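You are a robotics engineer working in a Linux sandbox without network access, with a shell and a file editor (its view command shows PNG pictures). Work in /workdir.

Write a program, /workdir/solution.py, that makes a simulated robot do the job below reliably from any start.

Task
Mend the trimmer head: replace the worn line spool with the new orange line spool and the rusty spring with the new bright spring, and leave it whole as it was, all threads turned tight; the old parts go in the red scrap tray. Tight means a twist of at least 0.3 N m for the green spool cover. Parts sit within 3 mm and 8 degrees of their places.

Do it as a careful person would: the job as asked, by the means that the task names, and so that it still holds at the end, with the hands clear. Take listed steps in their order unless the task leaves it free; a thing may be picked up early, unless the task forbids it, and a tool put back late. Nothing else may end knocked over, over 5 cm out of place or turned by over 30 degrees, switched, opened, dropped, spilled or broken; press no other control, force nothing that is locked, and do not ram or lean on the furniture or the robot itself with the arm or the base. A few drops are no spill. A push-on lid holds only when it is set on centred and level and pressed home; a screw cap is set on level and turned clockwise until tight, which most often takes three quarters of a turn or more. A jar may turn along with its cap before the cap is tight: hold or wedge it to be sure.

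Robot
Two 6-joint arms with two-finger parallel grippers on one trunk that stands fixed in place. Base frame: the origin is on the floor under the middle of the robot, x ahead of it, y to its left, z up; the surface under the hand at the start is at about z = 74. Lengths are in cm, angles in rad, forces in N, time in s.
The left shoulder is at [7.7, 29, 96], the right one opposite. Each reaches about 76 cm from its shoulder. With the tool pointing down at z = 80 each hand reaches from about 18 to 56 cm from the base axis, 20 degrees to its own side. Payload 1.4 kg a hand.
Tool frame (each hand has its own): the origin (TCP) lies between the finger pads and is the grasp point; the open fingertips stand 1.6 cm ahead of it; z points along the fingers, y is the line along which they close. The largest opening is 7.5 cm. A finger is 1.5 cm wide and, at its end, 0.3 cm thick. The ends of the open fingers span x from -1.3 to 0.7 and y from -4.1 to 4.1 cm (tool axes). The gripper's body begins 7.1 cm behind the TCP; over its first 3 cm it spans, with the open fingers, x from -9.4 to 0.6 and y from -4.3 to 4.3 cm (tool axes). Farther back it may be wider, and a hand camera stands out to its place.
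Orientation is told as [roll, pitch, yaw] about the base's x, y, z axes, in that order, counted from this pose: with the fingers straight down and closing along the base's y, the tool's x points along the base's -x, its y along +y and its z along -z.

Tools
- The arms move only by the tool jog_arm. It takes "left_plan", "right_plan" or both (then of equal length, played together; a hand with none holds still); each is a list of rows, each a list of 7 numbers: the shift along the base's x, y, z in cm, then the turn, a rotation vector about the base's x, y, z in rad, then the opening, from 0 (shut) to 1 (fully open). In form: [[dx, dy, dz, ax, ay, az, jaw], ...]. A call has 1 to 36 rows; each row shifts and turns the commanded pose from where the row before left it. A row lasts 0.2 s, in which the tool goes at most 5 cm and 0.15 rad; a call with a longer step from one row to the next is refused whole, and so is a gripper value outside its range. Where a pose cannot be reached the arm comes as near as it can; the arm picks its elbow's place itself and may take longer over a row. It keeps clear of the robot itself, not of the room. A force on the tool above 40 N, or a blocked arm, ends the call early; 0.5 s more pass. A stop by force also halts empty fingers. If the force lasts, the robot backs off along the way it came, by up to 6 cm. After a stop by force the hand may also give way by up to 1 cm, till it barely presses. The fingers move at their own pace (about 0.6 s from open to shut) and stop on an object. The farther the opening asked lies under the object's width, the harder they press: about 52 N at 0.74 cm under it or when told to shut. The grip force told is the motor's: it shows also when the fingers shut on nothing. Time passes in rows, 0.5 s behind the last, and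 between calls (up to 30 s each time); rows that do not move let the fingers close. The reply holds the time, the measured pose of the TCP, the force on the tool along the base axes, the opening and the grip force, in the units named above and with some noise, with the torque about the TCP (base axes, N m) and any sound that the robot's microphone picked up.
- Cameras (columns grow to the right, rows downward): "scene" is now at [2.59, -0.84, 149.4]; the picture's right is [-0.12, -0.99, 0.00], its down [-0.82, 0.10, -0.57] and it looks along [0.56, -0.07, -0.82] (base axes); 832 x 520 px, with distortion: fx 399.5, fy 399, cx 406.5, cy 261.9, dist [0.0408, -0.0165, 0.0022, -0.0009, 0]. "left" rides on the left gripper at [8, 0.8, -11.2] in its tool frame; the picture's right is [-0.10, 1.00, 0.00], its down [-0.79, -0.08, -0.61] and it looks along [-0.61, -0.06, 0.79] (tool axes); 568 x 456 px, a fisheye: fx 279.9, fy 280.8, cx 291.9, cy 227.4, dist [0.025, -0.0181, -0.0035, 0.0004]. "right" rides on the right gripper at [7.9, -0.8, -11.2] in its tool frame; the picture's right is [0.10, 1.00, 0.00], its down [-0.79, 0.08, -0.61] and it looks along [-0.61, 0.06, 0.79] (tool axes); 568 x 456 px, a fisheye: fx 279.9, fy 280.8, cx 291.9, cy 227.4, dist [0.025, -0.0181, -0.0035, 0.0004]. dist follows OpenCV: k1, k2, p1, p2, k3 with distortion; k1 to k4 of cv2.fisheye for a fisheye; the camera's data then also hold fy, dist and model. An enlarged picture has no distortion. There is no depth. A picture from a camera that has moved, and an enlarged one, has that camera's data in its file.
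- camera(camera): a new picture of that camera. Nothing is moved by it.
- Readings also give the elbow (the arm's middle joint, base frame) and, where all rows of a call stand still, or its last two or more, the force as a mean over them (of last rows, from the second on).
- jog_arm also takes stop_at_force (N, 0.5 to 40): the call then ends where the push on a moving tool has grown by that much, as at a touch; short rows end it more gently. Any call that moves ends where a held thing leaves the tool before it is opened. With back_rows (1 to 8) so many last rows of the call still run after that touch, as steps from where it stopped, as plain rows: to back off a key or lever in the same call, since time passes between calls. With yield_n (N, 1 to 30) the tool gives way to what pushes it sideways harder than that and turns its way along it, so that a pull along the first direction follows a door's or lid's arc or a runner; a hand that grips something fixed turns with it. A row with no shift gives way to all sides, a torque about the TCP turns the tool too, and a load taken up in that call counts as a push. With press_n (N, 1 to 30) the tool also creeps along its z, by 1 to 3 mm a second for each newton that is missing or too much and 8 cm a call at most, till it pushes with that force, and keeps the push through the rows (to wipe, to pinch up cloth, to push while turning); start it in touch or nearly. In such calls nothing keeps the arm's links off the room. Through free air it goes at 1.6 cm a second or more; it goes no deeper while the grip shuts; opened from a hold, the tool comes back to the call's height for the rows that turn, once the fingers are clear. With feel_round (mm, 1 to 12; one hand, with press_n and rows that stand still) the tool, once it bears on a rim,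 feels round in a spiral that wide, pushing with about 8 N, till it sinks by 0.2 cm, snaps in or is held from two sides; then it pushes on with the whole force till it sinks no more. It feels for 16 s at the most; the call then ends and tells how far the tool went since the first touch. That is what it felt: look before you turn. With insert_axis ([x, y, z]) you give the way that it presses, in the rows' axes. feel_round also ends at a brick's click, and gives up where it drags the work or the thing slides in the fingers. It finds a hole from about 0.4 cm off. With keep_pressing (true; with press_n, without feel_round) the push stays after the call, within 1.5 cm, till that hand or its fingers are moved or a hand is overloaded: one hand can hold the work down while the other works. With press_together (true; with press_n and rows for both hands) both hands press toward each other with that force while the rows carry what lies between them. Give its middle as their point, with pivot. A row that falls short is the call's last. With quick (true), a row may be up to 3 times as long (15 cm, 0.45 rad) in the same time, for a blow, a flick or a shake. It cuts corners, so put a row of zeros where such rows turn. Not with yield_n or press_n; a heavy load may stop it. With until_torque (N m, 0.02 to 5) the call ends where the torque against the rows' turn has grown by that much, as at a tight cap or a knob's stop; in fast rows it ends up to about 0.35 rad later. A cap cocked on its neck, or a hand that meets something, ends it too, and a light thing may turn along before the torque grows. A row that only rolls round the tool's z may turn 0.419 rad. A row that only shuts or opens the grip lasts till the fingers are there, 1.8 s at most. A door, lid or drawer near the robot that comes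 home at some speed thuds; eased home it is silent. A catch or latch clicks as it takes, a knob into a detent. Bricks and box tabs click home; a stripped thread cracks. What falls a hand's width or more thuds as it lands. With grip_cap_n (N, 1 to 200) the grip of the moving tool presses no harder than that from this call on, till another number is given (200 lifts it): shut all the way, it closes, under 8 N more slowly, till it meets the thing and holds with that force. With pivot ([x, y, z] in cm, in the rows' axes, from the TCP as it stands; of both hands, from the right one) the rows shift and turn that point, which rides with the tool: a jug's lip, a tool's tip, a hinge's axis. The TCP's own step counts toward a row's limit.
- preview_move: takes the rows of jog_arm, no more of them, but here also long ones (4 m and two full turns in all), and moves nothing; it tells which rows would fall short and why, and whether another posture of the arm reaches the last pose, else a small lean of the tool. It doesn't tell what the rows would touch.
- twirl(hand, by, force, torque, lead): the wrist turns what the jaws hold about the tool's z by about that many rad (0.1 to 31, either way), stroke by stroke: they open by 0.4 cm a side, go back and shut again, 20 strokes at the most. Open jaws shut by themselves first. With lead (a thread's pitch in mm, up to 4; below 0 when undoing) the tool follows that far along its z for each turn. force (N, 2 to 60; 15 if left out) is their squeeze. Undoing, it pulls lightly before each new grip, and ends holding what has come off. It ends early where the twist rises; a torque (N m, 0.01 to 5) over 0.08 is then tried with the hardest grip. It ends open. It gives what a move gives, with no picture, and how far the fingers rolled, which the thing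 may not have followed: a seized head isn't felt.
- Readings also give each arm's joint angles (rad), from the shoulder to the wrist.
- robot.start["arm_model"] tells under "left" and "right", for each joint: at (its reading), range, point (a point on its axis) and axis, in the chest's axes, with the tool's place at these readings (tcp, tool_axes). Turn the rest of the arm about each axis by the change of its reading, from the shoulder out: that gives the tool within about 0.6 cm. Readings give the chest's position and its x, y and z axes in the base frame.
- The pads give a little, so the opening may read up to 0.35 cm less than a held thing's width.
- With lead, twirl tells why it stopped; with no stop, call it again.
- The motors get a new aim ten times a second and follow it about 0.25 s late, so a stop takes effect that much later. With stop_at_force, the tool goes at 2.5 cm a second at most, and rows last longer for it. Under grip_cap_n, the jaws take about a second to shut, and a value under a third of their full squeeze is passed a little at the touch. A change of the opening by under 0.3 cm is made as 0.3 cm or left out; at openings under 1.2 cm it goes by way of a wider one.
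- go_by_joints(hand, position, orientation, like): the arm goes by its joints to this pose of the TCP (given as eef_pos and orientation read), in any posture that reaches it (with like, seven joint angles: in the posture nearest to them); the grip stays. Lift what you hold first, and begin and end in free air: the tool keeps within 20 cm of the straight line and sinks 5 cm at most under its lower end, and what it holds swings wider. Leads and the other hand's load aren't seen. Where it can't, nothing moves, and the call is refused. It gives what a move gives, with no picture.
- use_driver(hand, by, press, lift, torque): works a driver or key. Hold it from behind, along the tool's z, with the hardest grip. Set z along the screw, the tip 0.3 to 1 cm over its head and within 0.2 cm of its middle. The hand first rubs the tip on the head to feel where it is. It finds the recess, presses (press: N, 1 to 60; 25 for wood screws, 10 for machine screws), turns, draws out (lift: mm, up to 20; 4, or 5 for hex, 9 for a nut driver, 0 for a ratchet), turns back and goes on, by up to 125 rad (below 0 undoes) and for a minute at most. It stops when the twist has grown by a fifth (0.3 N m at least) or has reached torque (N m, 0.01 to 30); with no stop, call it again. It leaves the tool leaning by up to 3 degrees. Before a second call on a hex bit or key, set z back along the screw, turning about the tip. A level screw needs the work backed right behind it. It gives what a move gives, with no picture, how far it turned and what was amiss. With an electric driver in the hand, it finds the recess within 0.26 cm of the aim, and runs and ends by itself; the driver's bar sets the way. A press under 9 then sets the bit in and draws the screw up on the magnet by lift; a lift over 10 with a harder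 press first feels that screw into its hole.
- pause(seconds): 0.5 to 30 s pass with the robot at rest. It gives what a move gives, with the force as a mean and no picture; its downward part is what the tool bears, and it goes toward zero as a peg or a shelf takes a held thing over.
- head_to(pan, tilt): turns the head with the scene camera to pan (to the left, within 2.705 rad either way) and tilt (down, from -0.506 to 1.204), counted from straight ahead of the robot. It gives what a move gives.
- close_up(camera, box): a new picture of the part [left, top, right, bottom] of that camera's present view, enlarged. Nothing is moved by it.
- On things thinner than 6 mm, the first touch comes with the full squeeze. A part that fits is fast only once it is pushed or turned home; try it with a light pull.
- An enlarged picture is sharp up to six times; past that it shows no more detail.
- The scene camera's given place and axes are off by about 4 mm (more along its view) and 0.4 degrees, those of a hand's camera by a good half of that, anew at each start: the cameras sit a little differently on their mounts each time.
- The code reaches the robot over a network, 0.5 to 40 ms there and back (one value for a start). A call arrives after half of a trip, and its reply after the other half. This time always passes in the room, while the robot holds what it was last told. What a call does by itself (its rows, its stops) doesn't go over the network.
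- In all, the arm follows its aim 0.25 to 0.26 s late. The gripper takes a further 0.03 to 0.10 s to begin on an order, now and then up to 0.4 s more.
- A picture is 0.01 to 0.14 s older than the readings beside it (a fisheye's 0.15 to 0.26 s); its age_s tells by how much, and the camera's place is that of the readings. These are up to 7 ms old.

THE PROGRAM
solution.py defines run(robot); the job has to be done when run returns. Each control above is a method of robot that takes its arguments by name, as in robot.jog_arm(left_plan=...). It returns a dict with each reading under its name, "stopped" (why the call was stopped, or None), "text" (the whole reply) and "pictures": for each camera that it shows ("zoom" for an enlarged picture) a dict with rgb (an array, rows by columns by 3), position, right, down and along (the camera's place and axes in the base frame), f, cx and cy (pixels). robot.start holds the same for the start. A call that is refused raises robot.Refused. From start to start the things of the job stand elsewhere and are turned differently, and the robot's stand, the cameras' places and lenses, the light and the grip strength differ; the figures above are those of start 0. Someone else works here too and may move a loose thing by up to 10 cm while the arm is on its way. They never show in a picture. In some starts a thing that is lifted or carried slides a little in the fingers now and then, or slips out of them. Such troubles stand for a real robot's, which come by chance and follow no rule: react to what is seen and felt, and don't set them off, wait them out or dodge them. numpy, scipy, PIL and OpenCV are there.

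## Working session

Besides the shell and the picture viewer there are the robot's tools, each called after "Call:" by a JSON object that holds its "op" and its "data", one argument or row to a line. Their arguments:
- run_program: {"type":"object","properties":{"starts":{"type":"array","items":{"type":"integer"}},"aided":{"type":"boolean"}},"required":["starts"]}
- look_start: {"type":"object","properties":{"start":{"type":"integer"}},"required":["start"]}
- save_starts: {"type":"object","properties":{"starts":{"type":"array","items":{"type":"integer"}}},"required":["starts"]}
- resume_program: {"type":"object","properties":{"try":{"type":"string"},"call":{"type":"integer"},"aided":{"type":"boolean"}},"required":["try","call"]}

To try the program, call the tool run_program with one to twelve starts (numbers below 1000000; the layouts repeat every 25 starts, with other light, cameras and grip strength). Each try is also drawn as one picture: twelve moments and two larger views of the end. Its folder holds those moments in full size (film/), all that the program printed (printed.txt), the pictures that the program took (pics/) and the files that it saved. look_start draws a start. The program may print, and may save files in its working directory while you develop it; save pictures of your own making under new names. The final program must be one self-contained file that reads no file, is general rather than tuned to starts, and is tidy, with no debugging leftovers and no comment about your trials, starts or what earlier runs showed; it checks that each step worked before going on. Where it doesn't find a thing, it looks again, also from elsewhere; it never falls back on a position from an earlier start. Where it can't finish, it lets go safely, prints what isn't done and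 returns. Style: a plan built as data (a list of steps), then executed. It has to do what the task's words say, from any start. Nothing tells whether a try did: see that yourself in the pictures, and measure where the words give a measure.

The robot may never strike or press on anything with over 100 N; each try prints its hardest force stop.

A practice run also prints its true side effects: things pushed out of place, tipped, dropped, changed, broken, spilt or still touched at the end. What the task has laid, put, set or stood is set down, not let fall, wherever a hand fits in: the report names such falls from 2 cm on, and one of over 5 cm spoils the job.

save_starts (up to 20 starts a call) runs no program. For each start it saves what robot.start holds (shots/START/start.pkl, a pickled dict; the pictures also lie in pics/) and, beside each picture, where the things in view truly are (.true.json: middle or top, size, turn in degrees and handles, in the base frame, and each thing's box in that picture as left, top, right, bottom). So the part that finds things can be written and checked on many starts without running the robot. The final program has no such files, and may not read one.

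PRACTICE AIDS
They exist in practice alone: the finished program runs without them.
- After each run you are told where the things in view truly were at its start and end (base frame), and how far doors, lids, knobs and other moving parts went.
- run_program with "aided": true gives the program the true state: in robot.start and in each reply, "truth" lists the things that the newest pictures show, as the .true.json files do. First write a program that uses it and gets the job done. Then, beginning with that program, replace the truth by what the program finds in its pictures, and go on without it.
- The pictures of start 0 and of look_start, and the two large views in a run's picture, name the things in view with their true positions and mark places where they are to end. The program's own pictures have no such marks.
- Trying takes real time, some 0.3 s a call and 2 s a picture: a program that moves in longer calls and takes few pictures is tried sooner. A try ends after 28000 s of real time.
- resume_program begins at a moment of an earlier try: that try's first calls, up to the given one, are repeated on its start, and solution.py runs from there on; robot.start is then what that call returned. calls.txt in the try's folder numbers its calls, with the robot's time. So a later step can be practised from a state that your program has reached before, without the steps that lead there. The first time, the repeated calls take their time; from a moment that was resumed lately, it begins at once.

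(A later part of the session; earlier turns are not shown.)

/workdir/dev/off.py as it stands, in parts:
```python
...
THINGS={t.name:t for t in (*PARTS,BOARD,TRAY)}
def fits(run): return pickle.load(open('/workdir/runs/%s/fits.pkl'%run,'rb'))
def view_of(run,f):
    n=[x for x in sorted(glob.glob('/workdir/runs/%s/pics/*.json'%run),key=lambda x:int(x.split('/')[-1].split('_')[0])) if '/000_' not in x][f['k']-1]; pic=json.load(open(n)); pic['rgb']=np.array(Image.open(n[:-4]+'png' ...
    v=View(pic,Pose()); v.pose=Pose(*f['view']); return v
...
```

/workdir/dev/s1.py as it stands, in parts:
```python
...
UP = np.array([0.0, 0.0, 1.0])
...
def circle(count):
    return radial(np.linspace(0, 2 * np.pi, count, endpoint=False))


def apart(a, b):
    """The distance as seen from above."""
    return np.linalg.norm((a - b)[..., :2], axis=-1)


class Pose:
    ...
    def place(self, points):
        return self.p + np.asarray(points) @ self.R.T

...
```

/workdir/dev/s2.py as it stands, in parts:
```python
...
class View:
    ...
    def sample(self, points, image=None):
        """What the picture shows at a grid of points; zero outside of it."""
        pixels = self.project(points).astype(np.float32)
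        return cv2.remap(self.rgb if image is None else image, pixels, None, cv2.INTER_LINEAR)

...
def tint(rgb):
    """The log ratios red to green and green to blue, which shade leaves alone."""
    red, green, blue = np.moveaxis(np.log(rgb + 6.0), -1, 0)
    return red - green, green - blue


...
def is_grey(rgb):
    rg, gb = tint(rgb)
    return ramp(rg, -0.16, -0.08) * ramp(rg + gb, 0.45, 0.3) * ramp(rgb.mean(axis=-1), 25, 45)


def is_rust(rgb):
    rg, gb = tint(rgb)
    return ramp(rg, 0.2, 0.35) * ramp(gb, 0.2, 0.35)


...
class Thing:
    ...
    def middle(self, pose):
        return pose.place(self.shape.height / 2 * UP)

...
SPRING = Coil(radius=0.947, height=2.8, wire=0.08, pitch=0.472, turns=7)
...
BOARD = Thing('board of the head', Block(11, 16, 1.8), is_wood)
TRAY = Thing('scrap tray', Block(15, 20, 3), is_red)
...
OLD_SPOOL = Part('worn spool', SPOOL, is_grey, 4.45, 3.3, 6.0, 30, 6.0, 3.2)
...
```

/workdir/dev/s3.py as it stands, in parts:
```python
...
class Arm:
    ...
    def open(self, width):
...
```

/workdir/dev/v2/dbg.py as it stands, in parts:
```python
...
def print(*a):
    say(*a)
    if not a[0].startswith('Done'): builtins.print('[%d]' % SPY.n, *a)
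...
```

```bash
cd /workdir/dev && cat mk.sh md.sh mi.sh sub.py off.py t16.py t18.py t19.py; echo ------; cat inj.py sc.py; echo -----; cat dbg.py; cat ../lg.sh; ls /workdir /workdir/runs | tail -40
```

```text
#!/bin/bash
cd /workdir/dev; cat "$@" > ../solution.py
./mk.sh s1.py s2.py s3.py s4.py s5.py dbg.py
./mk.sh s1.py s2.py s3.py s4.py s5.py dbg.py lay.py sc.py inj.py; python3 -c "import ast;ast.parse(open('/workdir/solution.py').read())"
def sub(f,a,b):
    s=open(f).read(); assert s.count(a)==1,(f,a[:60],s.count(a)); open(f,'w').write(s.replace(a,b))
for k in '12345': exec(compile(open(f'/workdir/dev/s{k}.py').read(),f's{k}.py','exec'))
import pickle,glob,time,sys
from PIL import Image
np.set_printoptions(precision=2,suppress=True,linewidth=200)
def load(f):
    d=pickle.load(open(f,'rb')); return View(d['pic'],Pose()),d
import json
THINGS={t.name:t for t in (*PARTS,BOARD,TRAY)}
def fits(run): return pickle.load(open('/workdir/runs/%s/fits.pkl'%run,'rb'))
def view_of(run,f):
    n=[x for x in sorted(glob.glob('/workdir/runs/%s/pics/*.json'%run),key=lambda x:int(x.split('/')[-1].split('_')[0])) if '/000_' not in x][f['k']-1]; pic=json.load(open(n)); pic['rgb']=np.array(Image.open(n[:-4]+'png').convert('RGB'))
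    v=View(pic,Pose()); v.pose=Pose(*f['view']); return v
def draw(v,thing,poses,name):
    im=np.ascontiguousarray(v.rgb.astype(np.uint8))
    for pose,c in zip(poses,[(255,0,0),(0,255,0),(0,128,255),(255,255,0)]):
        pts=thing.shape.outline(pose.local(v.pose.p))[0]
        for u in v.project(pose.place(pts)): cv2.circle(im,tuple(int(x) for x in u),1,c,-1)
    Image.fromarray(im).save('/workdir/pics/%s.png'%name)
def pic_view(run,name):
    n='/workdir/runs/%s/pics/%s.json'%(run,name); pic=json.load(open(n)); pic['rgb']=np.array(Image.open(n[:-4]+'png').convert('RGB')); return View(pic,Pose()),pic
def pic_names(run): return [x.split('/')[-1][:-5] for x in sorted(glob.glob('/workdir/runs/%s/pics/*.json'%run),key=lambda x:int(x.split('/')[-1].split('_')[0])) if '/000_' not in x]
exec(open('off.py').read())
names=[]
for a in sys.argv[1:]:
    run,n,th=a.split(':'); F=[f for f in fits(run) if f['n']>=int(n) and th in f['thing']]; f=max([f for f in F if f['k']==F[0]['k']],key=lambda f:f['match'])
    v=view_of(run,f); draw(v,THINGS[f['thing']],[Pose(*f['fit']),Pose(*F[0]['guess'])],'c%d'%len(names)); names.append('pics/c%d.png'%len(names)); print(a,f['n'],'%.2f'%f['match'])
import os; os.system('cd /workdir; python3 mont.py 4 380 '+' '.join(names))
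exec(open('off.py').read())
class Cam:
    def __init__(s,v): s.v=v
    def close_up(s,*a): return s.v
cases=[('030_start1','spool cover',158),('030_start9','worn spool',184),('030_start14','worn spool',176),('030_start5','orange spool',389),('030_start6','rusty spring',224),('030_start8','bright spring',292),('030_start3','spool cover',146),('030_start2','worn spool',184)]
for run,th,n in cases:
    A=fits(run); T=THINGS[th]
    F=[f for f in A if f['thing']==th and f['n']>n and f['view'][0][2]>130]
    F=[f for f in F if f['n']<F[0]['n']+12]
    f=max(F,key=lambda f:f['match']); v=view_of(run,f)
    b=Bench(None); fb=max([x for x in A if x['thing']==BOARD.name and x['view'][0][2]>130],key=lambda f:f['match']); b.record(view_of(run,fb),BOARD,Pose(*fb['fit']))
    for g in (b.seat_of(T),Pose(b.seat_of(T).p+[-1,.5,0]).raised(b.support(T,b.known[BOARD].p+[-1,.5,0])-b.seat_of(T).p[2])):
        t=time.time(); b.known.pop(T,0); ok=b.inspect(Cam(v),T,g)
        print(run,th,ok and (T.middle(b.known[T])-b.known[BOARD].p+[51,0,74],round(b.known[T].tilt/DEG)),f['truth'],'%.0fs'%(time.time()-t))
exec(open('off.py').read())
class Cam:
    def __init__(s,v): s.v=v
    def close_up(s,*a): return s.v
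log=[]
f0=Solid.fit
def spy(s,*a): r=f0(s,*a); log.append((r,a[-1])); return r
Solid.fit=spy
for d in sorted(glob.glob('/workdir/runs/02[49]_*'))[int(sys.argv[1])::2]:
    run=d.split('/')[-1]; A=fits(run); o=[]
    b=Bench(None); fb=max([x for x in A if x['thing']==BOARD.name and x['view'][0][2]>130],key=lambda f:f['match']); b.record(view_of(run,fb),BOARD,Pose(*fb['fit']))
    for T in (OLD_SPOOL,NEW_SPOOL):
        f=[f for f in A if f['thing']==T.name and f['view'][0][2]>130 and apart(f['guess'][0],b.known[BOARD].p)<1][0]
        log.clear(); ok=b.inspect(Cam(view_of(run,f)),T,b.seat_of(T))
        good=lambda r: r[0].tilt<5*DEG and np.linalg.norm(r[0].p-b.seat_of(T).p)<1.4
        o.append('%s %d right %.2f wrong %.2f dz %.1f'%(b.known[T].p-b.seat_of(T).p,b.known[T].tilt/DEG,max([r[1]*(1 if t<.1 else .8) for r,t in log if good(r)]+[0]),max([r[1]*(1 if t<.1 else .8) for r,t in log if not good(r)]+[0]),log[min(1,len(log)-1)][0][0].p[2]-b.seat_of(T).p[2]))
    print(run[4:],' | '.join(o),flush=True)
------


# ======== development: deliberate drops, to practise recovery
SCEN = None
def drop(job, arm, shift, tip, heading):
    """shift (x, y, z) of the part, tip in degrees about a level axis at this heading from the arm's bearing"""
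    part = arm.load.part; pose = arm.pose @ arm.load.tool.inverse(); mid = Pose(part.middle(pose))
    axis = radial(arm.chain.bearing(pose.p) + (heading + 90) * DEG)
    goal = Pose(mid.p + shift, rotation(tip * DEG * axis)) @ mid.inverse() @ arm.pose
    arm.slide(goal, 0.6)
    arm.jaw = min(1, (arm.load.width + 1.5) / 7.5); arm.play([], still_rows=2)
    arm.slide(arm.pose.raised(4), 1.0); arm.jaw = 0.0; arm.play([], still_rows=3)
    say('INJECTED', part.name, shift, tip, heading, tru(part))
    raise Trouble('injected drop')
def due(kind, part):
    for e in SCEN:
        if e[0] == kind and e[1] is part:
            SCEN.remove(e); return e[2:]
def after_pick(r, job, arm, grip, pose):
    e = due('pick', grip.part)
    if e:
        try: drop(job, arm, *e)
        finally:
            if np.linalg.norm(e[0]) < 2.5: arm.load = None
def before_insert(job, arm, seat):
    part = arm.load.part; e = due('insert', part)
    if e:
        job.travel(arm, (seat.raised(part.entry - part.seat + 0.5) @ arm.load.tool).raised(1.8)); job.take_bearings(arm)
        arm.go((seat.raised(part.entry - part.seat + 1.5) @ arm.load.tool), 0.5); drop(job, arm, *e)
def before_down(job, arm, spot, place):
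    e = due('lifted', arm.load.part)
    if e: drop(job, arm, *e)
wrap(Job, 'pick', after_pick); wrap(Job, 'insert', None, before_insert); wrap(Job, 'set_down', None, before_down)
_run2 = run
def run(robot):
    global SCEN
    key = [t for t in robot.start['truth'] if t['name'] == 'orange line spool'][0]['centre']
    SCEN = list(SCENS[min(LAY, key=lambda k: np.hypot(*np.subtract(LAY[k], key[:2])))])
    _run2(robot)
SCENS = {
 1: [('pick', NEW_SPRING, [0, 0, 0.5], 0, 0), ('pick', OLD_SPRING, [0, 0, 0.5], 0, 0), ('lifted', COVER, [0, 0, -0.5], 0, 0)],
 2: [('pick', NEW_SPRING, [0, 0, -1], -45, 0), ('pick', OLD_SPOOL, [1.5, 0, 1.0], 0, 0)],
 3: [('pick', OLD_SPRING, [2.2, 0, -0.5], 60, 90), ('lifted', COVER, [0, 1.2, 0], 0, 0)],
 4: [('pick', NEW_SPOOL, [0, 0, 1], 60, 90), ('lifted', COVER, [1.5, 0, 0], 0, 0)],
 5: [('pick', OLD_SPRING, [0, -2.2, -0.5], -55, 0), ('insert', COVER, [0, 1, 0], 0, 0)],
 6: [('pick', OLD_SPRING, [-1.8, 0, 0], 45, 90), ('insert', COVER, [0.8, 0, 0], 0, 0)],
 7: [('pick', OLD_SPRING, [2.2, 0, -0.3], 0, 0), ('insert', NEW_SPRING, [0, -2.2, -1], -55, 0)],
 8: [('insert', NEW_SPRING, [0, 0.6, 0], 0, 0), ('pick', OLD_SPOOL, [0, 0, 1.0], 0, 0)],
 9: [('insert', NEW_SPRING, [0, 2.0, -0.5], 0, 0), ('pick', OLD_SPOOL, [0, -2.0, 1.5], 0, 0)],
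 13: [('pick', NEW_SPRING, [0, 0, -1], 55, 135), ('pick', OLD_SPRING, [-2.2, 0, -0.5], 60, 90)],
 14: [('pick', NEW_SPRING, [0, 0, 2], 0, 0), ('pick', OLD_SPOOL, [0, -7, 2], 0, 0)],
 23: [('pick', NEW_SPRING, [0, 0, -1], -45, 20), ('lifted', COVER, [0, -1, 0], 0, 0), ('pick', OLD_SPOOL, [0, 0, 0.5], 15, 90)],
}
-----


# ======== development layer
import pickle, time, traceback
np.set_printoptions(precision=2, suppress=True, linewidth=220)
NAMES = {'spool cover': 'green spool cover', 'worn spool': 'worn line spool', 'orange spool': 'orange line spool', 'rusty spring': 'rusty spring', 'bright spring': 'bright spring', 'scrap tray': 'red scrap tray'}
class Spy:
    def __init__(s, robot):
        s._r = robot; s.start = robot.start; s.Refused = robot.Refused; s.n = 0; s.t = 0; s.truth = {}; s.pics = 0; s.log = []; s.t0 = time.time()
    def __getattr__(s, name):
        def call(**kw):
            r = getattr(s._r, name)(**kw)
            if name == 'preview_move': return r
            s.n += 1; s.t = r.get('t', s.t); s.last = r
            if r.get('pictures'): s.pics += 1; s.picn = s.n
            if 'truth' in r: s.truth = {t['name']: t for t in r['truth']}
            ex = {k: v for k, v in r.items() if not k.startswith(('left', 'right', 'chest', 'head', 't', 'pictures', 'stop')) and 'times' not in k}
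            ex = [l for l in r['text'].split('\n') if not l.startswith(('left_', 'right_', 'chest', 'head', 't:', 'left joints', 'right joints')) and 'times;' not in l and '.png' not in l]
            if ex and not r.get('pictures'): say('  EXTRA', ex)
            if r.get('stopped'): say('  STOP', r['stopped'][:70].replace(';', ','), r.get('left_width'), r.get('right_width'), {k[:8]: (v.get('centre'), v.get('tilt')) for k, v in s.truth.items() if k in NAMES.values()})
            return r
        return call
LOG = open('log.txt', 'w')
import builtins
def say(*a): builtins.print('[%d %.0fs]' % (SPY.n, SPY.t), *a, file=LOG, flush=True)
def print(*a):
    say(*a)
    if not a[0].startswith('Done'): builtins.print('[%d]' % SPY.n, *a)
def tru(th):
    t = SPY.truth.get(NAMES.get(th.name)); return (t['centre'], t['yaw'], t['tilt']) if t else ''
def wrap(cls, name, after=None, before=None):
    f = getattr(cls, name)
    def g(*a, **k):
        if before: before(*a, **k)
        r = f(*a, **k)
        if after: after(r, *a, **k)
        return r
    setattr(cls, name, g)
def fitted(r, shape, view, colour, guess, slack, tilt):
    th = [t for t in (*PARTS, BOARD, TRAY) if t.shape is shape and t.colour is colour][0]
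    if tilt > 0.2 and r[1] < shape.LEAST_MATCH: return
    SPY.log.append(dict(n=SPY.picn, k=SPY.pics, thing=th.name, view=(view.pose.p, view.pose.R), guess=(guess.p, guess.R), slack=slack, tilt=tilt, fit=(r[0].p, r[0].R), match=r[1], truth=tru(th)))
    say('   fit#%d' % SPY.pics, 'S' if view.pose.p[2] > 130 else 'H', th.name[:12], 'm%.2f' % r[1], th.middle(r[0]), 'd', r[0].p - guess.p, 'ax', np.degrees(r[0].R[:2, 2]).round(1), tru(th))
wrap(Solid, 'fit', fitted); wrap(Coil, 'fit', fitted)
def held(arm): return (arm.load.part.middle(arm.pose @ arm.load.tool.inverse()), tru(arm.load.part), 'w', arm.width) if arm.load else ()
def lean(R): return round(np.degrees(np.arctan2(R[0, 2], -R[2, 2])), 1) if abs(R[2, 1]) < 0.7 else 'ends'
wrap(Job, 'next_leg', lambda r, job, part, place: say('LEG', part.name, r[0], r[1].arm.name, 'lean', lean(r[1].grip.tool.R), 'open', r[1].grip.opening, r[1].first.p, round(r[1].first.tilt / DEG), r[1].last.p, round(r[1].last.tilt / DEG), 'z', (r[1].first @ r[1].grip.tool).R[:, 2], (r[1].last @ r[1].grip.tool).R[:, 2]))
wrap(Job, 'check_load', lambda r, job, arm: say('  hold', arm.load.tool.p, 'lean', lean(arm.load.tool.R), arm.width))
wrap(Arm, 'shut', lambda r, arm, grip: say('  grip', arm.pose.p, arm.width, tru(grip.part)))
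wrap(Job, 'release', None, lambda job, arm, spot: say('  release', *held(arm)))
wrap(Job, 'reach_over_cover', lambda r, job: say('  span', r[1] / DEG))
wrap(Bench, 'record', lambda r, b, view, thing, pose: say('  SEEN', thing.name, thing.middle(b.known[thing]), round(b.known[thing].tilt / DEG), tru(thing)))
wrap(Arm, 'slide', lambda r, arm, pose, pace, *a: pace <= 0.3 and say('  slid, short by', arm.pose.p - pose.p, *held(arm)), lambda arm, pose, pace, *a: pace <= 0.3 and arm.load and say('  slide from', *held(arm)))
TW = []
wrap(Job, 'turn_cover', lambda r, job, arm, yaw, rise: TW.append('%.2f' % r))
def flush(arm, *a):
    if TW: say('  twists', ' '.join(TW), arm.pose.p, tru(COVER)); TW.clear()
wrap(Arm, 'open', None, flush); wrap(Job, 'travel', None, lambda job, arm, goal, **k: flush(arm))
MOVES = []
import sys
def played(r, arm, aims, still_rows=1, **k):
    f = sys._getframe(2); names = []
    while f and len(names) < 4:
        if f.f_code.co_name not in ('g', '<lambda>'): names.append(f.f_code.co_name)
        f = f.f_back
    MOVES.append(dict(n=SPY.n, t=SPY.t, arm=arm.name, by=names, aims=np.array(aims), aim=arm.aim.copy(), q=arm.joints.copy(), lag=arm.lag.copy(), p=arm.pose.p, read=arm.read.p, w=arm.width, T=arm.torque, F=SPY.last[arm.name + '_contact_force'], truth={k: (v.get('centre'), v.get('yaw'), v.get('tilt')) for k, v in SPY.truth.items() if k in NAMES.values()}))
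wrap(Arm, 'play', played); wrap(Arm, 'rest', lambda r, arm: played(r, arm, []))
N0 = [0]
def off(arm, pose): s, t = pose.way_to(arm.pose); return '%s %.1f' % (s, np.linalg.norm(t) / DEG)
def before_settle(arm, pose, within): N0[:] = SPY.n, off(arm, pose)
wrap(Arm, 'settle', lambda r, arm, pose, within: say('  settle', N0[1], '->', off(arm, pose), 'in', SPY.n - N0[0]), before_settle)
_run = run
def run(robot):
    global SPY
    SPY = Spy(robot)
    try: _run(SPY)
    except Exception: traceback.print_exc(file=__import__('sys').stdout)
    finally:
        pickle.dump(SPY.log, open('fits.pkl', 'wb')); pickle.dump(MOVES, open('moves.pkl', 'wb')); print('real %.0fs, cpu %.0fs, pics %d' % (time.time() - SPY.t0, time.process_time(), SPY.pics))
#!/bin/bash
# lg.sh run from to
awk -v a=${2:-0} -v b=${3:-9999} '{n=substr($1,2)+0; if(n>=a&&n<=b)print}' /workdir/runs/$1/log.txt | grep -v -e 'times;' -e 'stops so far' -e STOPPED | sed 's/  */ /g; s/\[ /[/g; s/ \]/]/g; s/; the commanded pose.*//; s/board of the/board/' | cut -c1-170
027_start24
027_start29
028_start0
028_start14
029_start16
029_start17
029_start18
029_start19
029_start20
029_start21
029_start22
029_start23
029_start24
029_start29
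029_start39
029_start50
030_start1
030_start13
030_start14
030_start2
030_start23
030_start3
030_start4
030_start5
030_start6
030_start7
030_start8
030_start9
031_start1
031_start13
031_start14
031_start2
031_start23
031_start3
031_start4
031_start5
031_start6
031_start7
031_start8
031_start9
```

```bash
cd /workdir/dev && cp -r /workdir/dev/s?.py /tmp/ && mkdir -p v3 && cp s?.py v3/ && ../lg.sh 031_start1 170 330 | head -90
```

```text
[170 288s] span 59.99999999999999
[173 293s] fit#26 H board m0.51 [51.27 2.86 74.45] d [0.22 -0.21 0.] ax [-0.3 1.3] 
[173 293s] fit#26 H spool cover m0.92 [51.06 3.13 80.43] d [0. 0.09 0.68] ax [-0. -0.1] ([51.0, 3.0, 80.8], 16.0, 0)
[177 298s] settle [-0.42 0.26 -0.05] 1.2 -> [0.11 -0.11 0.04] 0.5 in 3
[178 300s] grip [51.06 3.22 82.19] 4.95 ([51.0, 3.0, 80.8], 16.0, 0)
[185 316s] slid, short by [-0.18 0.23 -0.63]
[186 319s] twists 1.29 0.78 0.11 0.15 0.10 0.07 [51.53 3.49 86.35] ([50.8, 2.8, 85.1], 92.0, 2)
[191 329s] fit#27 H spool cover m0.66 [32.57 4.49 78.97] d [-1.07 1.07 -0.04] ax [0.4 1.5] ([32.7, 4.5, 79.5], 19.0, 2)
[191 329s] hold [1.37 -0.02 3.32] lean 21.0 4.65
[196 334s] settle [-0.28 0.2 -0.4] 0.4 -> [0.18 -0.11 0.05] 0.5 in 2
[196 334s] slide from [34.19 2.89 76.38] ([34.4, 3.0, 76.8], 19.0, 2) w 4.65
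[197 337s] slid, short by [-0.01 -0.1 0.63] [34. 2.89 75.16] ([34.3, 3.1, 75.7], 19.0, 1) w 4.65
[197 337s] release [34. 2.89 75.16] ([34.3, 3.1, 75.7], 19.0, 1) w 4.65
[204 350s] fit#29 S spool cover m0.78 [34.26 3.1 75.41] d [0.29 0.12 0.26] ax [-0.9 -0.7] ([34.4, 3.0, 75.6], 19.0, 0)
[204 350s] SEEN spool cover [34.38 3.11 75.15] 0 ([34.4, 3.0, 75.6], 19.0, 0)
[204 350s] Done: unscrew the cover and set it aside
[209 354s] fit#30 S scrap tray m0.61 [54.69 -34.96 74.68] d [0.19 0.02 -0.36] ax [2. 0.9] 
[209 354s] fit#30 S scrap tray m0.63 [55.19 -35.42 73.99] d [0.71 -0.43 -1.05] ax [1.3 0.5] 
[209 354s] SEEN scrap tray [54.46 -34.93 75.05] 0 
[210 354s] fit#31 S worn spool m0.59 [50.89 3.04 79.7] d [-0.16 0. 0.06] ax [-0.2 -0.2] ([50.8, 3.0, 80.1], -86.0, 0)
[210 354s] fit#31 S worn spool m0.59 [50.87 3.04 79.72] d [-0.18 0. 0.08] ax [-0.2 -0.2] ([50.8, 3.0, 80.1], -86.0, 0)
[210 354s] fit#31 S worn spool m0.58 [50.87 3.03 79.72] d [-0.18 0. 0.09] ax [-0.2 -0.3] ([50.8, 3.0, 80.1], -86.0, 0)
[210 354s] fit#31 S worn spool m0.58 [50.86 3.03 79.73] d [-0.18 -0.98 -0.08] ax [-0.2 -0.4] ([50.8, 3.0, 80.1], -86.0, 0)
[210 354s] fit#31 S worn spool m0.40 [50.49 3.06 79.83] d [-0.24 -0.41 0.07] ax [10.5 -1.4] ([50.8, 3.0, 80.1], -86.0, 0)
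[210 354s] fit#31 S worn spool m0.58 [50.83 3.03 79.78] d [0.63 0.49 -0.03] ax [-0.2 -0.3] ([50.8, 3.0, 80.1], -86.0, 0)
[210 354s] fit#31 S worn spool m0.58 [50.86 3.04 79.73] d [-0.19 0.99 -0.07] ax [-0.2 -0.2] ([50.8, 3.0, 80.1], -86.0, 0)
[210 354s] fit#31 S worn spool m0.45 [50.92 3.04 79.62] d [-0.95 0.5 -0.19] ax [-0.9 -0.3] ([50.8, 3.0, 80.1], -86.0, 0)
[210 354s] fit#31 S worn spool m0.30 [50.55 3. 79.55] d [-0.82 -0.38 -0.2] ax [-10.7 -3.2] ([50.8, 3.0, 80.1], -86.0, 0)
[210 354s] fit#31 S worn spool m0.35 [50.34 2.44 79.46] d [-0.46 -0.81 -0.35] ax [-5. -36.5] ([50.8, 3.0, 80.1], -86.0, 0)
[210 354s] fit#31 S worn spool m0.37 [50.28 3.02 80.15] d [0.12 -1.29 -0.27] ax [10.8 -3.7] ([50.8, 3.0, 80.1], -86.0, 0)
[210 354s] fit#31 S worn spool m0.40 [50.53 3.01 79.68] d [0.73 -0.02 -0.69] ax [15.6 -0.4] ([50.8, 3.0, 80.1], -86.0, 0)
[210 354s] fit#31 S worn spool m0.40 [50.4 3. 79.91] d [0.14 1.28 -0.5] ax [12.8 2.2] ([50.8, 3.0, 80.1], -86.0, 0)
[210 354s] fit#31 S worn spool m0.30 [49.99 3.56 79.91] d [-0.62 0.92 -0.02] ax [-8.9 32.4] ([50.8, 3.0, 80.1], -86.0, 0)
[210 354s] fit#31 S worn spool m0.43 [50.84 3.86 78.86] d [-0.66 1. -1.13] ax [-19.9 25.] ([50.8, 3.0, 80.1], -86.0, 0)
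[210 354s] fit#31 S worn spool m0.49 [50.55 3.02 79.22] d [-0.65 0.06 -0.55] ax [-37.7 -1.7] ([50.8, 3.0, 80.1], -86.0, 0)
[210 354s] fit#31 S worn spool m0.27 [50.09 2.65 79.51] d [-1.27 -0.77 -0.51] ax [-22.7 -21.2] ([50.8, 3.0, 80.1], -86.0, 0)
[210 354s] fit#31 S worn spool m0.25 [50.97 2.54 78.56] d [-0. -0.52 -0.53] ax [27.1 -49.3] ([50.8, 3.0, 80.1], -86.0, 0)
[210 354s] fit#31 S worn spool m0.34 [51.13 2.3 78.61] d [0.36 -0.91 0.32] ax [43.9 -25.4] ([50.8, 3.0, 80.1], -86.0, 0)
[210 354s] fit#31 S worn spool m0.47 [51.17 3.05 79.17] d [0.2 -0.05 0.23] ax [55.6 1.1] ([50.8, 3.0, 80.1], -86.0, 0)
[210 354s] fit#31 S worn spool m0.31 [49.2 3.74 79.21] d [-1.95 0.8 -1.28] ax [-47.8 26.7] ([50.8, 3.0, 80.1], -86.0, 0)
[210 354s] fit#31 S worn spool m0.26 [49.84 3.22 78.18] d [-1.24 0.18 -1.07] ax [-56.8 -0.1] ([50.8, 3.0, 80.1], -86.0, 0)
[210 354s] fit#31 S worn spool m0.35 [49.81 2.38 78.56] d [-1.25 -0.67 -1.22] ax [-49.6 -28.6] ([50.8, 3.0, 80.1], -86.0, 0)
[210 354s] SEEN worn spool [50.93 3.04 79.64] 0 ([50.8, 3.0, 80.1], -86.0, 0)
[211 354s] fit#32 S spool cover m0.78 [34.3 3.1 75.33] d [-0.05 0.01 0.19] ax [-0.9 -0.7] ([34.4, 3.0, 75.6], 19.0, 0)
[211 354s] SEEN spool cover [34.38 3.11 75.15] 0 ([34.4, 3.0, 75.6], 19.0, 0)
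[212 354s] fit#33 S orange spool m0.91 [43.34 29.98 76.46] d [-0. 0. 0.03] ax [-0.2 -0.4] ([43.1, 29.8, 76.9], -113.0, 0)
[212 354s] SEEN orange spool [43.36 29.99 76.44] 0 ([43.1, 29.8, 76.9], -113.0, 0)
[213 354s] fit#34 S bright sprin m0.39 [45.25 21.26 74.86] d [0.03 0.03 -0.08] ax [0.4 -0.1] ([45.1, 21.1, 75.4], -151.0, 0)
[213 354s] SEEN bright spring [45.2 21.23 74.95] 0 ([45.1, 21.1, 75.4], -151.0, 0)
[214 354s] LEG worn spool tray right lean 23.0 open 6.0 [50.93 3.04 76.75] 0 [53.5 -31.91 73.95] 0 z [0.31 0.23 -0.92] [0.39 -0.02 -0.92]
[220 372s] fit#37 H board m0.77 [51. 2.59 74.86] d [-0.05 -0.48 0.42] ax [-0.2 1.5] 
[223 375s] fit#38 H board m0.80 [50.97 3.02 74.48] d [-0.1 -0.04 0.03] ax [0.5 0.5] 
[226 379s] settle [-0.25 -0.15 -0.6] 0.8 -> [0.05 0.02 -0.16] 0.1 in 2
[227 381s] grip [50.74 3. 81.63] 3.27 ([50.9, 2.9, 80.1], -86.0, 0)
[230 390s] EXTRA ['stopped in row 9 (right hand): the held thing left the tool
[230 390s] STOP stopped in row 9 (right hand): the held thing left the tool, the comma 7.45 0.0 {'bright s': ([45.1, 21.1, 75.4], 0), 'orange l': ([43.1, 29.8, 76.9], 0),
[230 390s] Trouble in "put the worn spool in the scrap tray": the right arm's move ended early: stopped in row 9 (right hand): the held thing left the tool
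[239 402s] fit#39 S scrap tray m0.63 [54.69 -34.96 74.69] d [0.18 -0.05 -0.36] ax [1.9 0.9] ([54.5, -35.0, 75.5], -90.0, 0)
[239 402s] fit#39 S scrap tray m0.63 [55.15 -35.4 74.04] d [0.66 -0.48 -1.01] ax [1.2 0.4] ([54.5, -35.0, 75.5], -90.0, 0)
[239 402s] SEEN scrap tray [54.45 -34.92 75.05] 0 ([54.5, -35.0, 75.5], -90.0, 0)
[240 402s] fit#40 S worn spool m0.00 [56.06 -16.36 76.44] d [0. 0. 0.] ax [0. -0.] ([54.7, -9.3, 76.9], -115.0, 0)
[240 402s] fit#40 S worn spool m0.07 [57.07 -15.39 77.03] d [1.01 0.97 0.6] ax [0.1 0.2] ([54.7, -9.3, 76.9], -115.0, 0)
[242 402s] fit#42 S worn spool m0.05 [88.79 54.23 76.2] d [0.1 -0.52 -0.24] ax [0. -0.] ([54.7, -9.3, 76.9], -115.0, 0)
[242 402s] fit#42 S worn spool m0.17 [89.75 54.91 77.6] d [1.07 0.15 1.16] ax [-0.2 0.3] ([54.7, -9.3, 76.9], -115.0, 0)
[242 402s] fit#42 S worn spool m0.26 [89.63 55.48 79.46] d [1.03 0.9 2.05] ax [47.7 25.2] ([54.7, -9.3, 76.9], -115.0, 0)
[243 402s] fit#43 S worn spool m0.13 [87.93 -50.91 76.82] d [0.37 0.03 0.39] ax [0.1 -0.2] ([54.7, -9.3, 76.9], -115.0, 0)
[243 402s] fit#43 S worn spool m0.14 [88.2 -50.73 76.81] d [0.65 0.22 0.37] ax [-0.1 -0.3] ([54.7, -9.3, 76.9], -115.0, 0)
[243 402s] fit#43 S worn spool m0.27 [89.35 -49.69 78.26] d [1.72 1.3 1.13] ax [-27.3 48.5] ([54.7, -9.3, 76.9], -115.0, 0)
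[244 402s] fit#44 S worn spool m0.03 [91.87 58.61 76.84] d [0.19 0.19 0.41] ax [0.1 0.1] ([54.7, -9.3, 76.9], -115.0, 0)
[244 402s] fit#44 S worn spool m0.13 [92.61 57.74 76.96] d [0.94 -0.66 0.53] ax [-0. -0.3] ([54.7, -9.3, 76.9], -115.0, 0)
[244 402s] fit#44 S worn spool m0.26 [91.68 58.18 76.43] d [0.21 -0.04 0.22] ax [-44.4 -4.] ([54.7, -9.3, 76.9], -115.0, 0)
[248 422s] fit#46 S worn spool m0.09 [87.68 -51.01 76.8] d [0.29 -0.07 0.36] ax [0.2 -0.1] ([54.7, -9.3, 76.9], -115.0, 0)
[248 422s] fit#46 S worn spool m0.13 [88.03 -50.65 76.82] d [0.67 0.3 0.38] ax [-0.2 -0.2] ([54.7, -9.3, 76.9], -115.0, 0)
[248 422s] fit#46 S worn spool m0.25 [88.06 -50.92 76.09] d [0.19 0.13 0.22] ax [38.5 -30.7] ([54.7, -9.3, 76.9], -115.0, 0)
[248 422s] fit#46 S worn spool m0.25 [88.78 -50.24 77.79] d [1.39 0.69 1.21] ax [-49.4 28.9] ([54.7, -9.3, 76.9], -115.0, 0)
[249 422s] fit#47 S worn spool m0.03 [88.33 54.61 76.29] d [-0.12 -0.05 -0.14] ax [-0. 0.1] ([54.7, -9.3, 76.9], -115.0, 0)
[249 422s] fit#47 S worn spool m0.17 [89.47 54.78 77.69] d [1.04 0.12 1.25] ax [-0.2 0.2] ([54.7, -9.3, 76.9], -115.0, 0)
[250 422s] fit#48 S worn spool m0.10 [92.44 57.72 76.88] d [0.79 -0.64 0.45] ax [0.3 -0.3] ([54.7, -9.3, 76.9], -115.0, 0)
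[250 422s] fit#48 S worn spool m0.13 [92.4 57.65 76.98] d [0.76 -0.69 0.54] ax [0.2 -0.6] ([54.7, -9.3, 76.9], -115.0, 0)
[250 422s] fit#48 S worn spool m0.27 [92.32 57.22 76.89] d [1.14 -1.39 0.32] ax [8. -5.] ([54.7, -9.3, 76.9], -115.0, 0)
[250 422s] fit#48 S worn spool m0.27 [91.61 58.1 76.3] d [0.21 -0.18 0.12] ax [-45. -1.8] ([54.7, -9.3, 76.9], -115.0, 0)
[254 437s] fit#50 S worn spool m0.06 [89.02 54.38 76.19] d [0.05 -0.35 -0.25] ax [-0.1 0.1] ([54.7, -9.3, 76.9], -115.0, 0)
[254 437s] fit#50 S worn spool m0.17 [89.9 55. 77.6] d [0.93 0.26 1.16] ax [-0. 0.4] ([54.7, -9.3, 76.9], -115.0, 0)
[255 437s] fit#51 S worn spool m0.11 [87.97 -51.08 76.87] d [0.33 -0.09 0.43] ax [0.3 0.1] ([54.7, -9.3, 76.9], -115.0, 0)
[255 437s] fit#51 S worn spool m0.15 [88.18 -50.92 76.86] d [0.55 0.09 0.43] ax [0. -0.4] ([54.7, -9.3, 76.9], -115.0, 0)
[256 437s] fit#52 S worn spool m0.08 [91.5 59.13 76.46] d [-0.33 0.39 0.02] ax [-0.2 0.4] ([54.7, -9.3, 76.9], -115.0, 0)
[256 437s] fit#52 S worn spool m0.10 [92.68 57.92 77.09] d [0.84 -0.78 0.65] ax [0.1 -0.5] ([54.7, -9.3, 76.9], -115.0, 0)
[261 456s] fit#54 H worn spool m0.02 [85.64 -19.35 76.54] d [0.1 0.04 0.11] ax [0.1 0.1] ([54.7, -9.3, 76.9], -115.0, 0)
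[261 456s] fit#54 H worn spool m0.02 [85.49 -19.67 76.99] d [-0.05 -0.27 0.56] ax [-0. -0.1] ([54.7, -9.3, 76.9], -115.0, 0)
[263 461s] fit#55 H worn spool m0.05 [87.62 -8.76 76.31] d [-0.42 -0.41 -0.12] ax [0. -0.1] ([54.7, -9.3, 76.9], -115.0, 0)
```

View /workdir/runs/031_start1/pics/289_scene.png

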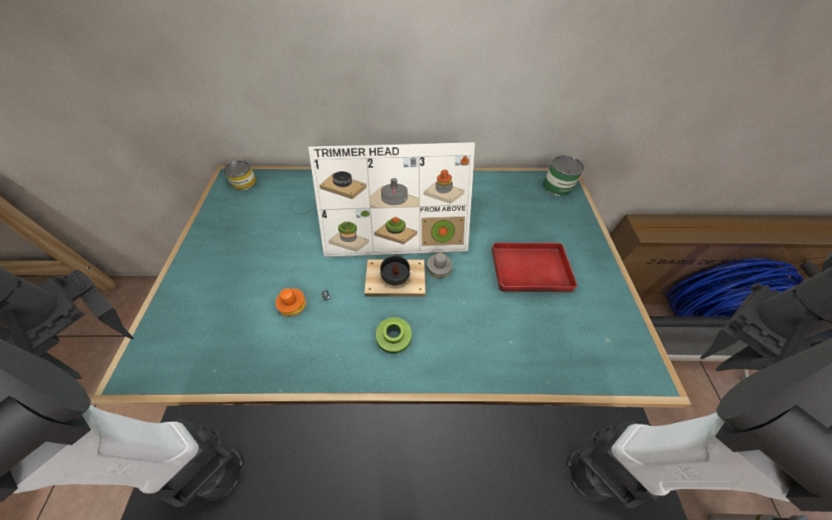

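```bash
cd /workdir/dev && cat > t21.py <<'EOF'
exec(open('off.py').read())
# brightness of the worn spool and the board in the scene pictures
for d in sorted(glob.glob('/workdir/runs/02[49]_*')+glob.glob('/workdir/runs/031_*')):
    run=d.split('/')[-1]; A=fits(run)
    fb=max([x for x in A if x['thing']==BOARD.name and x['view'][0][2]>130],key=lambda f:f['match']); v=view_of(run,fb); P=Pose(*fb['fit'])
    c=v.sample(P.place([[x,y,1.8] for x in (-4,-2,0,2) for y in (-7,-6,6,7)])[None])[0]; m=v.sample(P.place([[x,y,0] for x in (-8,-7) for y in (-7,-3,3,7)])[None])[0]
    o=[]
    F=[f for f in A if f['thing']==OLD_SPOOL.name and f['view'][0][2]>130 and f['match']>0.5 and f['tilt']<0.1]
    for f in (F[0],F[-1]):
        v=view_of(run,f); s=v.sample(Pose(*f['fit']).place(np.vstack([2.6*circle(12)+2.34*UP,0.8*circle(6)+5.7*UP]))[None])[0]
        o.append('%s max %d'%(np.median(s,axis=0).round(),s.max()))
    print(run,'board',np.median(c,axis=0).round(),'grey %.2f'%is_grey(c).mean(),'mat',np.median(m,axis=0).round(),'spool',*o)
EOF
timeout 500 python3 t21.py
```

```text
024_start1 board [208. 177. 137.] grey 0.34 mat [ 96. 135. 133.] spool [143. 137. 129.] max 154 [126. 120. 113.] max 133
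024_start10 board [187. 161. 124.] grey 0.43 mat [ 85. 123. 122.] spool [130. 127. 118.] max 136 [115. 113. 105.] max 122
024_start11 board [199. 167. 123.] grey 0.14 mat [ 91. 127. 120.] spool [139. 131. 118.] max 147 [122. 116. 104.] max 128
024_start12 board [188. 165. 126.] grey 0.46 mat [ 87. 128. 125.] spool [130. 130. 121.] max 138 [116. 115. 107.] max 124
024_start15 board [207. 170. 126.] grey 0.01 mat [ 96. 129. 120.] spool [141. 127. 112.] max 148 [125. 114. 100.] max 130
024_start2 board [183. 152. 113.] grey 0.12 mat [ 83. 116. 110.] spool [127. 119. 106.] max 133 [113. 106.  95.] max 120
024_start3 board [186. 152. 111.] grey 0.05 mat [ 85. 116. 109.] spool [128. 118. 105.] max 136 [110. 102.  91.] max 114
024_start5 board [196. 167. 129.] grey 0.34 mat [ 88. 126. 123.] spool [137. 131. 123.] max 143 [120. 115. 107.] max 125
024_start6 board [187. 163. 120.] grey 0.19 mat [ 84. 120. 112.] spool [123. 117. 105.] max 130 [111. 107.  94.] max 117
024_start7 board [213. 180. 133.] grey 0.15 mat [100. 140. 130.] spool [149. 142. 126.] max 156 [129. 123. 108.] max 135
024_start8 board [189. 157. 117.] grey 0.18 mat [ 85. 120. 115.] spool [130. 123. 112.] max 137 [113. 107.  97.] max 119
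024_start9 board [205. 177. 143.] grey 0.42 mat [ 90. 128. 127.] spool [137. 134. 126.] max 146 [122. 120. 112.] max 128
029_start16 board [158. 137. 105.] grey 0.46 mat [ 72. 106. 105.] spool [110. 109. 102.] max 116 [99. 98. 92.] max 102
029_start17 board [178. 150. 112.] grey 0.11 mat [ 80. 111. 105.] spool [120. 112. 101.] max 126 [104.  98.  88.] max 109
029_start18 board [193. 162. 120.] grey 0.15 mat [ 84. 119. 115.] spool [128. 122. 111.] max 138 [115. 107.  98.] max 122
029_start19 board [184. 162. 124.] grey 0.38 mat [ 83. 122. 118.] spool [120. 118. 109.] max 130 [114. 111. 103.] max 120
029_start20 board [211. 185. 148.] grey 0.47 mat [ 98. 139. 140.] spool [144. 138. 134.] max 150 [129. 125. 120.] max 137
029_start21 board [212. 176. 130.] grey 0.14 mat [ 97. 134. 126.] spool [149. 139. 126.] max 156 [132. 124. 111.] max 137
029_start22 board [198. 174. 134.] grey 0.38 mat [ 86. 123. 121.] spool [132. 128. 120.] max 140 [117. 114. 105.] max 121
029_start23 board [201. 171. 123.] grey 0.04 mat [ 92. 129. 117.] spool [133. 126. 108.] max 142 [125. 118. 101.] max 131
029_start24 board [188. 164. 123.] grey 0.24 mat [ 85. 122. 116.] spool [124. 119. 108.] max 134 [118. 113. 102.] max 125
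029_start29 board [214. 177. 135.] grey 0.10 mat [ 97. 124. 107.] spool [146. 133. 121.] max 154 [129. 118. 108.] max 135
029_start39 board [210. 184. 146.] grey 0.44 mat [ 95. 135. 135.] spool [140. 135. 128.] max 148 [128. 123. 116.] max 134
029_start50 board [205. 167. 121.] grey 0.01 mat [ 96. 129. 119.] spool [143. 131. 115.] max 150 [126. 116. 102.] max 130
031_start1 board [209. 176. 135.] grey 0.33 mat [ 95. 135. 134.] spool [146. 140. 131.] max 154 [146. 140. 131.] max 154
031_start13 board [198. 169. 130.] grey 0.26 mat [ 87. 120. 118.] spool [143. 133. 126.] max 150 [125. 119. 110.] max 133
031_start14 board [204. 168. 123.] grey 0.02 mat [ 91. 123. 115.] spool [137. 123. 110.] max 144 [47. 47. 41.] max 74
031_start2 board [183. 151. 112.] grey 0.12 mat [ 83. 116. 109.] spool [127. 119. 107.] max 132 [112. 105.  94.] max 118Traceback (most recent call last):
  File "/workdir/dev/t21.py", line 9, in <module>
    for f in (F[0],F[-1]):
              ~^^^
IndexError: list index out of range
```

```bash
cd /workdir/dev && cat > t22.py <<'EOF'
exec(open('off.py').read())
# best unfallen match of each normal scene inspection
from collections import defaultdict
M=defaultdict(list)
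for d in sorted(glob.glob('/workdir/runs/02[4-9]_*')):
    run=d.split('/')[-1]
    try: A=fits(run)
    except Exception: continue
    G=defaultdict(list)
    for f in A:
        if f['view'][0][2]>130 and f['tilt']<0.1: G[f['k'],f['thing']].append(f)
    for (k,th),F in G.items():
        f=max(F,key=lambda f:f['match']); T=THINGS[th]
        t=f['truth']
        if th in (BOARD.name,TRAY.name) or t and apart(T.middle(Pose(*f['fit'])),np.array(t[0]))<1.5 and t[2]<5:
            where='' if th in (BOARD.name,TRAY.name) else 'z%.0f'%t[0][2]
            M[th,where].append((round(f['match'],2),run,f['n']))
for k,v in sorted(M.items()):
    v.sort(); print(k,len(v),'median',v[len(v)//2][0],[ (float(a),b[:3]+b[9:],c) for a,b,c in v[:4]])
EOF
timeout 500 python3 t22.py
```

```text
('board of the head', '') 26 median 0.85 [(0.66, '02922', 11), (0.79, '02412', 10), (0.81, '0280', 11), (0.81, '02814', 12)]
('bright spring', 'z75') 105 median 0.38 [(0.35, '02411', 18), (0.35, '02917', 20), (0.35, '02917', 193), (0.36, '02411', 171)]
('bright spring', 'z79') 39 median 0.4 [(0.36, '02917', 294), (0.36, '02917', 302), (0.36, '02918', 294), (0.37, '02918', 288)]
('orange spool', 'z77') 125 median 0.92 [(0.79, '0280', 17), (0.8, '0280', 231), (0.81, '02917', 192), (0.82, '0280', 310)]
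('orange spool', 'z80') 40 median 0.48 [(0.36, '02814', 332), (0.37, '02814', 326), (0.39, '02923', 340), (0.39, '02950', 382)]
('rusty spring', 'z76') 49 median 0.38 [(0.34, '02919', 234), (0.35, '02918', 244), (0.36, '02916', 553), (0.36, '02917', 225)]
('rusty spring', 'z79') 25 median 0.4 [(0.38, '02917', 190), (0.38, '02918', 211), (0.38, '02919', 199), (0.39, '02412', 188)]
('scrap tray', '') 171 median 0.67 [(0.45, '0247', 255), (0.45, '0247', 558), (0.45, '02939', 158), (0.48, '02939', 516)]
('spool cover', 'z76') 162 median 0.85 [(0.66, '0249', 143), (0.66, '0249', 181), (0.66, '02929', 240), (0.66, '02929', 321)]
('spool cover', 'z80') 82 median 0.98 [(0.95, '02918', 15), (0.95, '02923', 16), (0.95, '02923', 26), (0.95, '02924', 24)]
('spool cover', 'z81') 28 median 0.99 [(0.97, '0241', 362), (0.98, '02922', 385), (0.99, '02410', 359), (0.99, '02410', 390)]
('worn spool', 'z77') 48 median 0.8 [(0.7, '02814', 193), (0.71, '02814', 524), (0.72, '0243', 219), (0.74, '02950', 242)]
('worn spool', 'z80') 26 median 0.6 [(0.58, '02920', 160), (0.58, '02922', 143), (0.59, '0241', 150), (0.59, '02411', 167)]
```

```bash
cd /workdir/dev && cat > t23.py <<'EOF'
exec(open('off.py').read())
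from collections import defaultdict
M=defaultdict(list)
for d in sorted(glob.glob('/workdir/runs/02[49]_*')+glob.glob('/workdir/runs/03[01]_*')):
    run=d.split('/')[-1]
    try: A=fits(run)
    except Exception: continue
    for f in A:
        T=THINGS[f['thing']]; t=f['truth']
        if T.shape is SPRING and t and apart(T.middle(Pose(*f['fit'])),np.array(t[0]))<(0.8 if f['view'][0][2]>130 else 2) and (f['match']>0.25 or f['match']==0 and f['view'][0][2]<130 and t[2]>10):
            v=view_of(run,f); c=v.sample((Pose(*f['fit'])@Pose(1.4*UP)).place(SPRING.line)[None])
            rg,gb=tint(c)
            M[f['thing'],'S' if f['view'][0][2]>130 else 'H',f['match']>0].append((round(float(is_rust(c).mean()),2),run[:3]+run[9:],f['n'],t[0][2],t[2]))
for k,v in sorted(M.items()):
    v.sort(); print(k,len(v),'median',v[len(v)//2][0],v[:4] if 'rusty' in k[0] else v[-4:])
EOF
timeout 550 python3 t23.py
```

```text
('bright spring', 'H', np.True_) 196 median 0.0 [(0.01, '02412', 239, 75.4, 0), (0.01, '0243', 271, 75.4, 0), (0.01, '02950', 314, 82.8, 1), (0.01, '0303', 291, 75.4, 0)]
('bright spring', 'S', np.True_) 223 median 0.0 [(0.02, '02411', 18, 75.4, 0), (0.02, '02411', 171, 75.4, 0), (0.02, '02411', 211, 75.4, 0), (0.02, '02411', 243, 75.4, 0)]
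('rusty spring', 'H', np.False_) 35 median 0.42 [(0.31, '0316', 321, 78.8, 51), (0.32, '0316', 321, 78.8, 51), (0.33, '0316', 285, 78.8, 51), (0.35, '0316', 303, 78.8, 51)]
('rusty spring', 'H', np.True_) 52 median 0.98 [(0.57, '0306', 250, 78.6, 0), (0.59, '0315', 275, 78.6, 0), (0.61, '03113', 240, 78.6, 0), (0.68, '0306', 245, 78.6, 0)]
('rusty spring', 'S', np.True_) 77 median 1.0 [(0.7, '0305', 270, 75.0, 90), (0.73, '0308', 262, 75.8, 0), (0.74, '0241', 227, 75.8, 0), (0.75, '0241', 503, 75.8, 0)]
```

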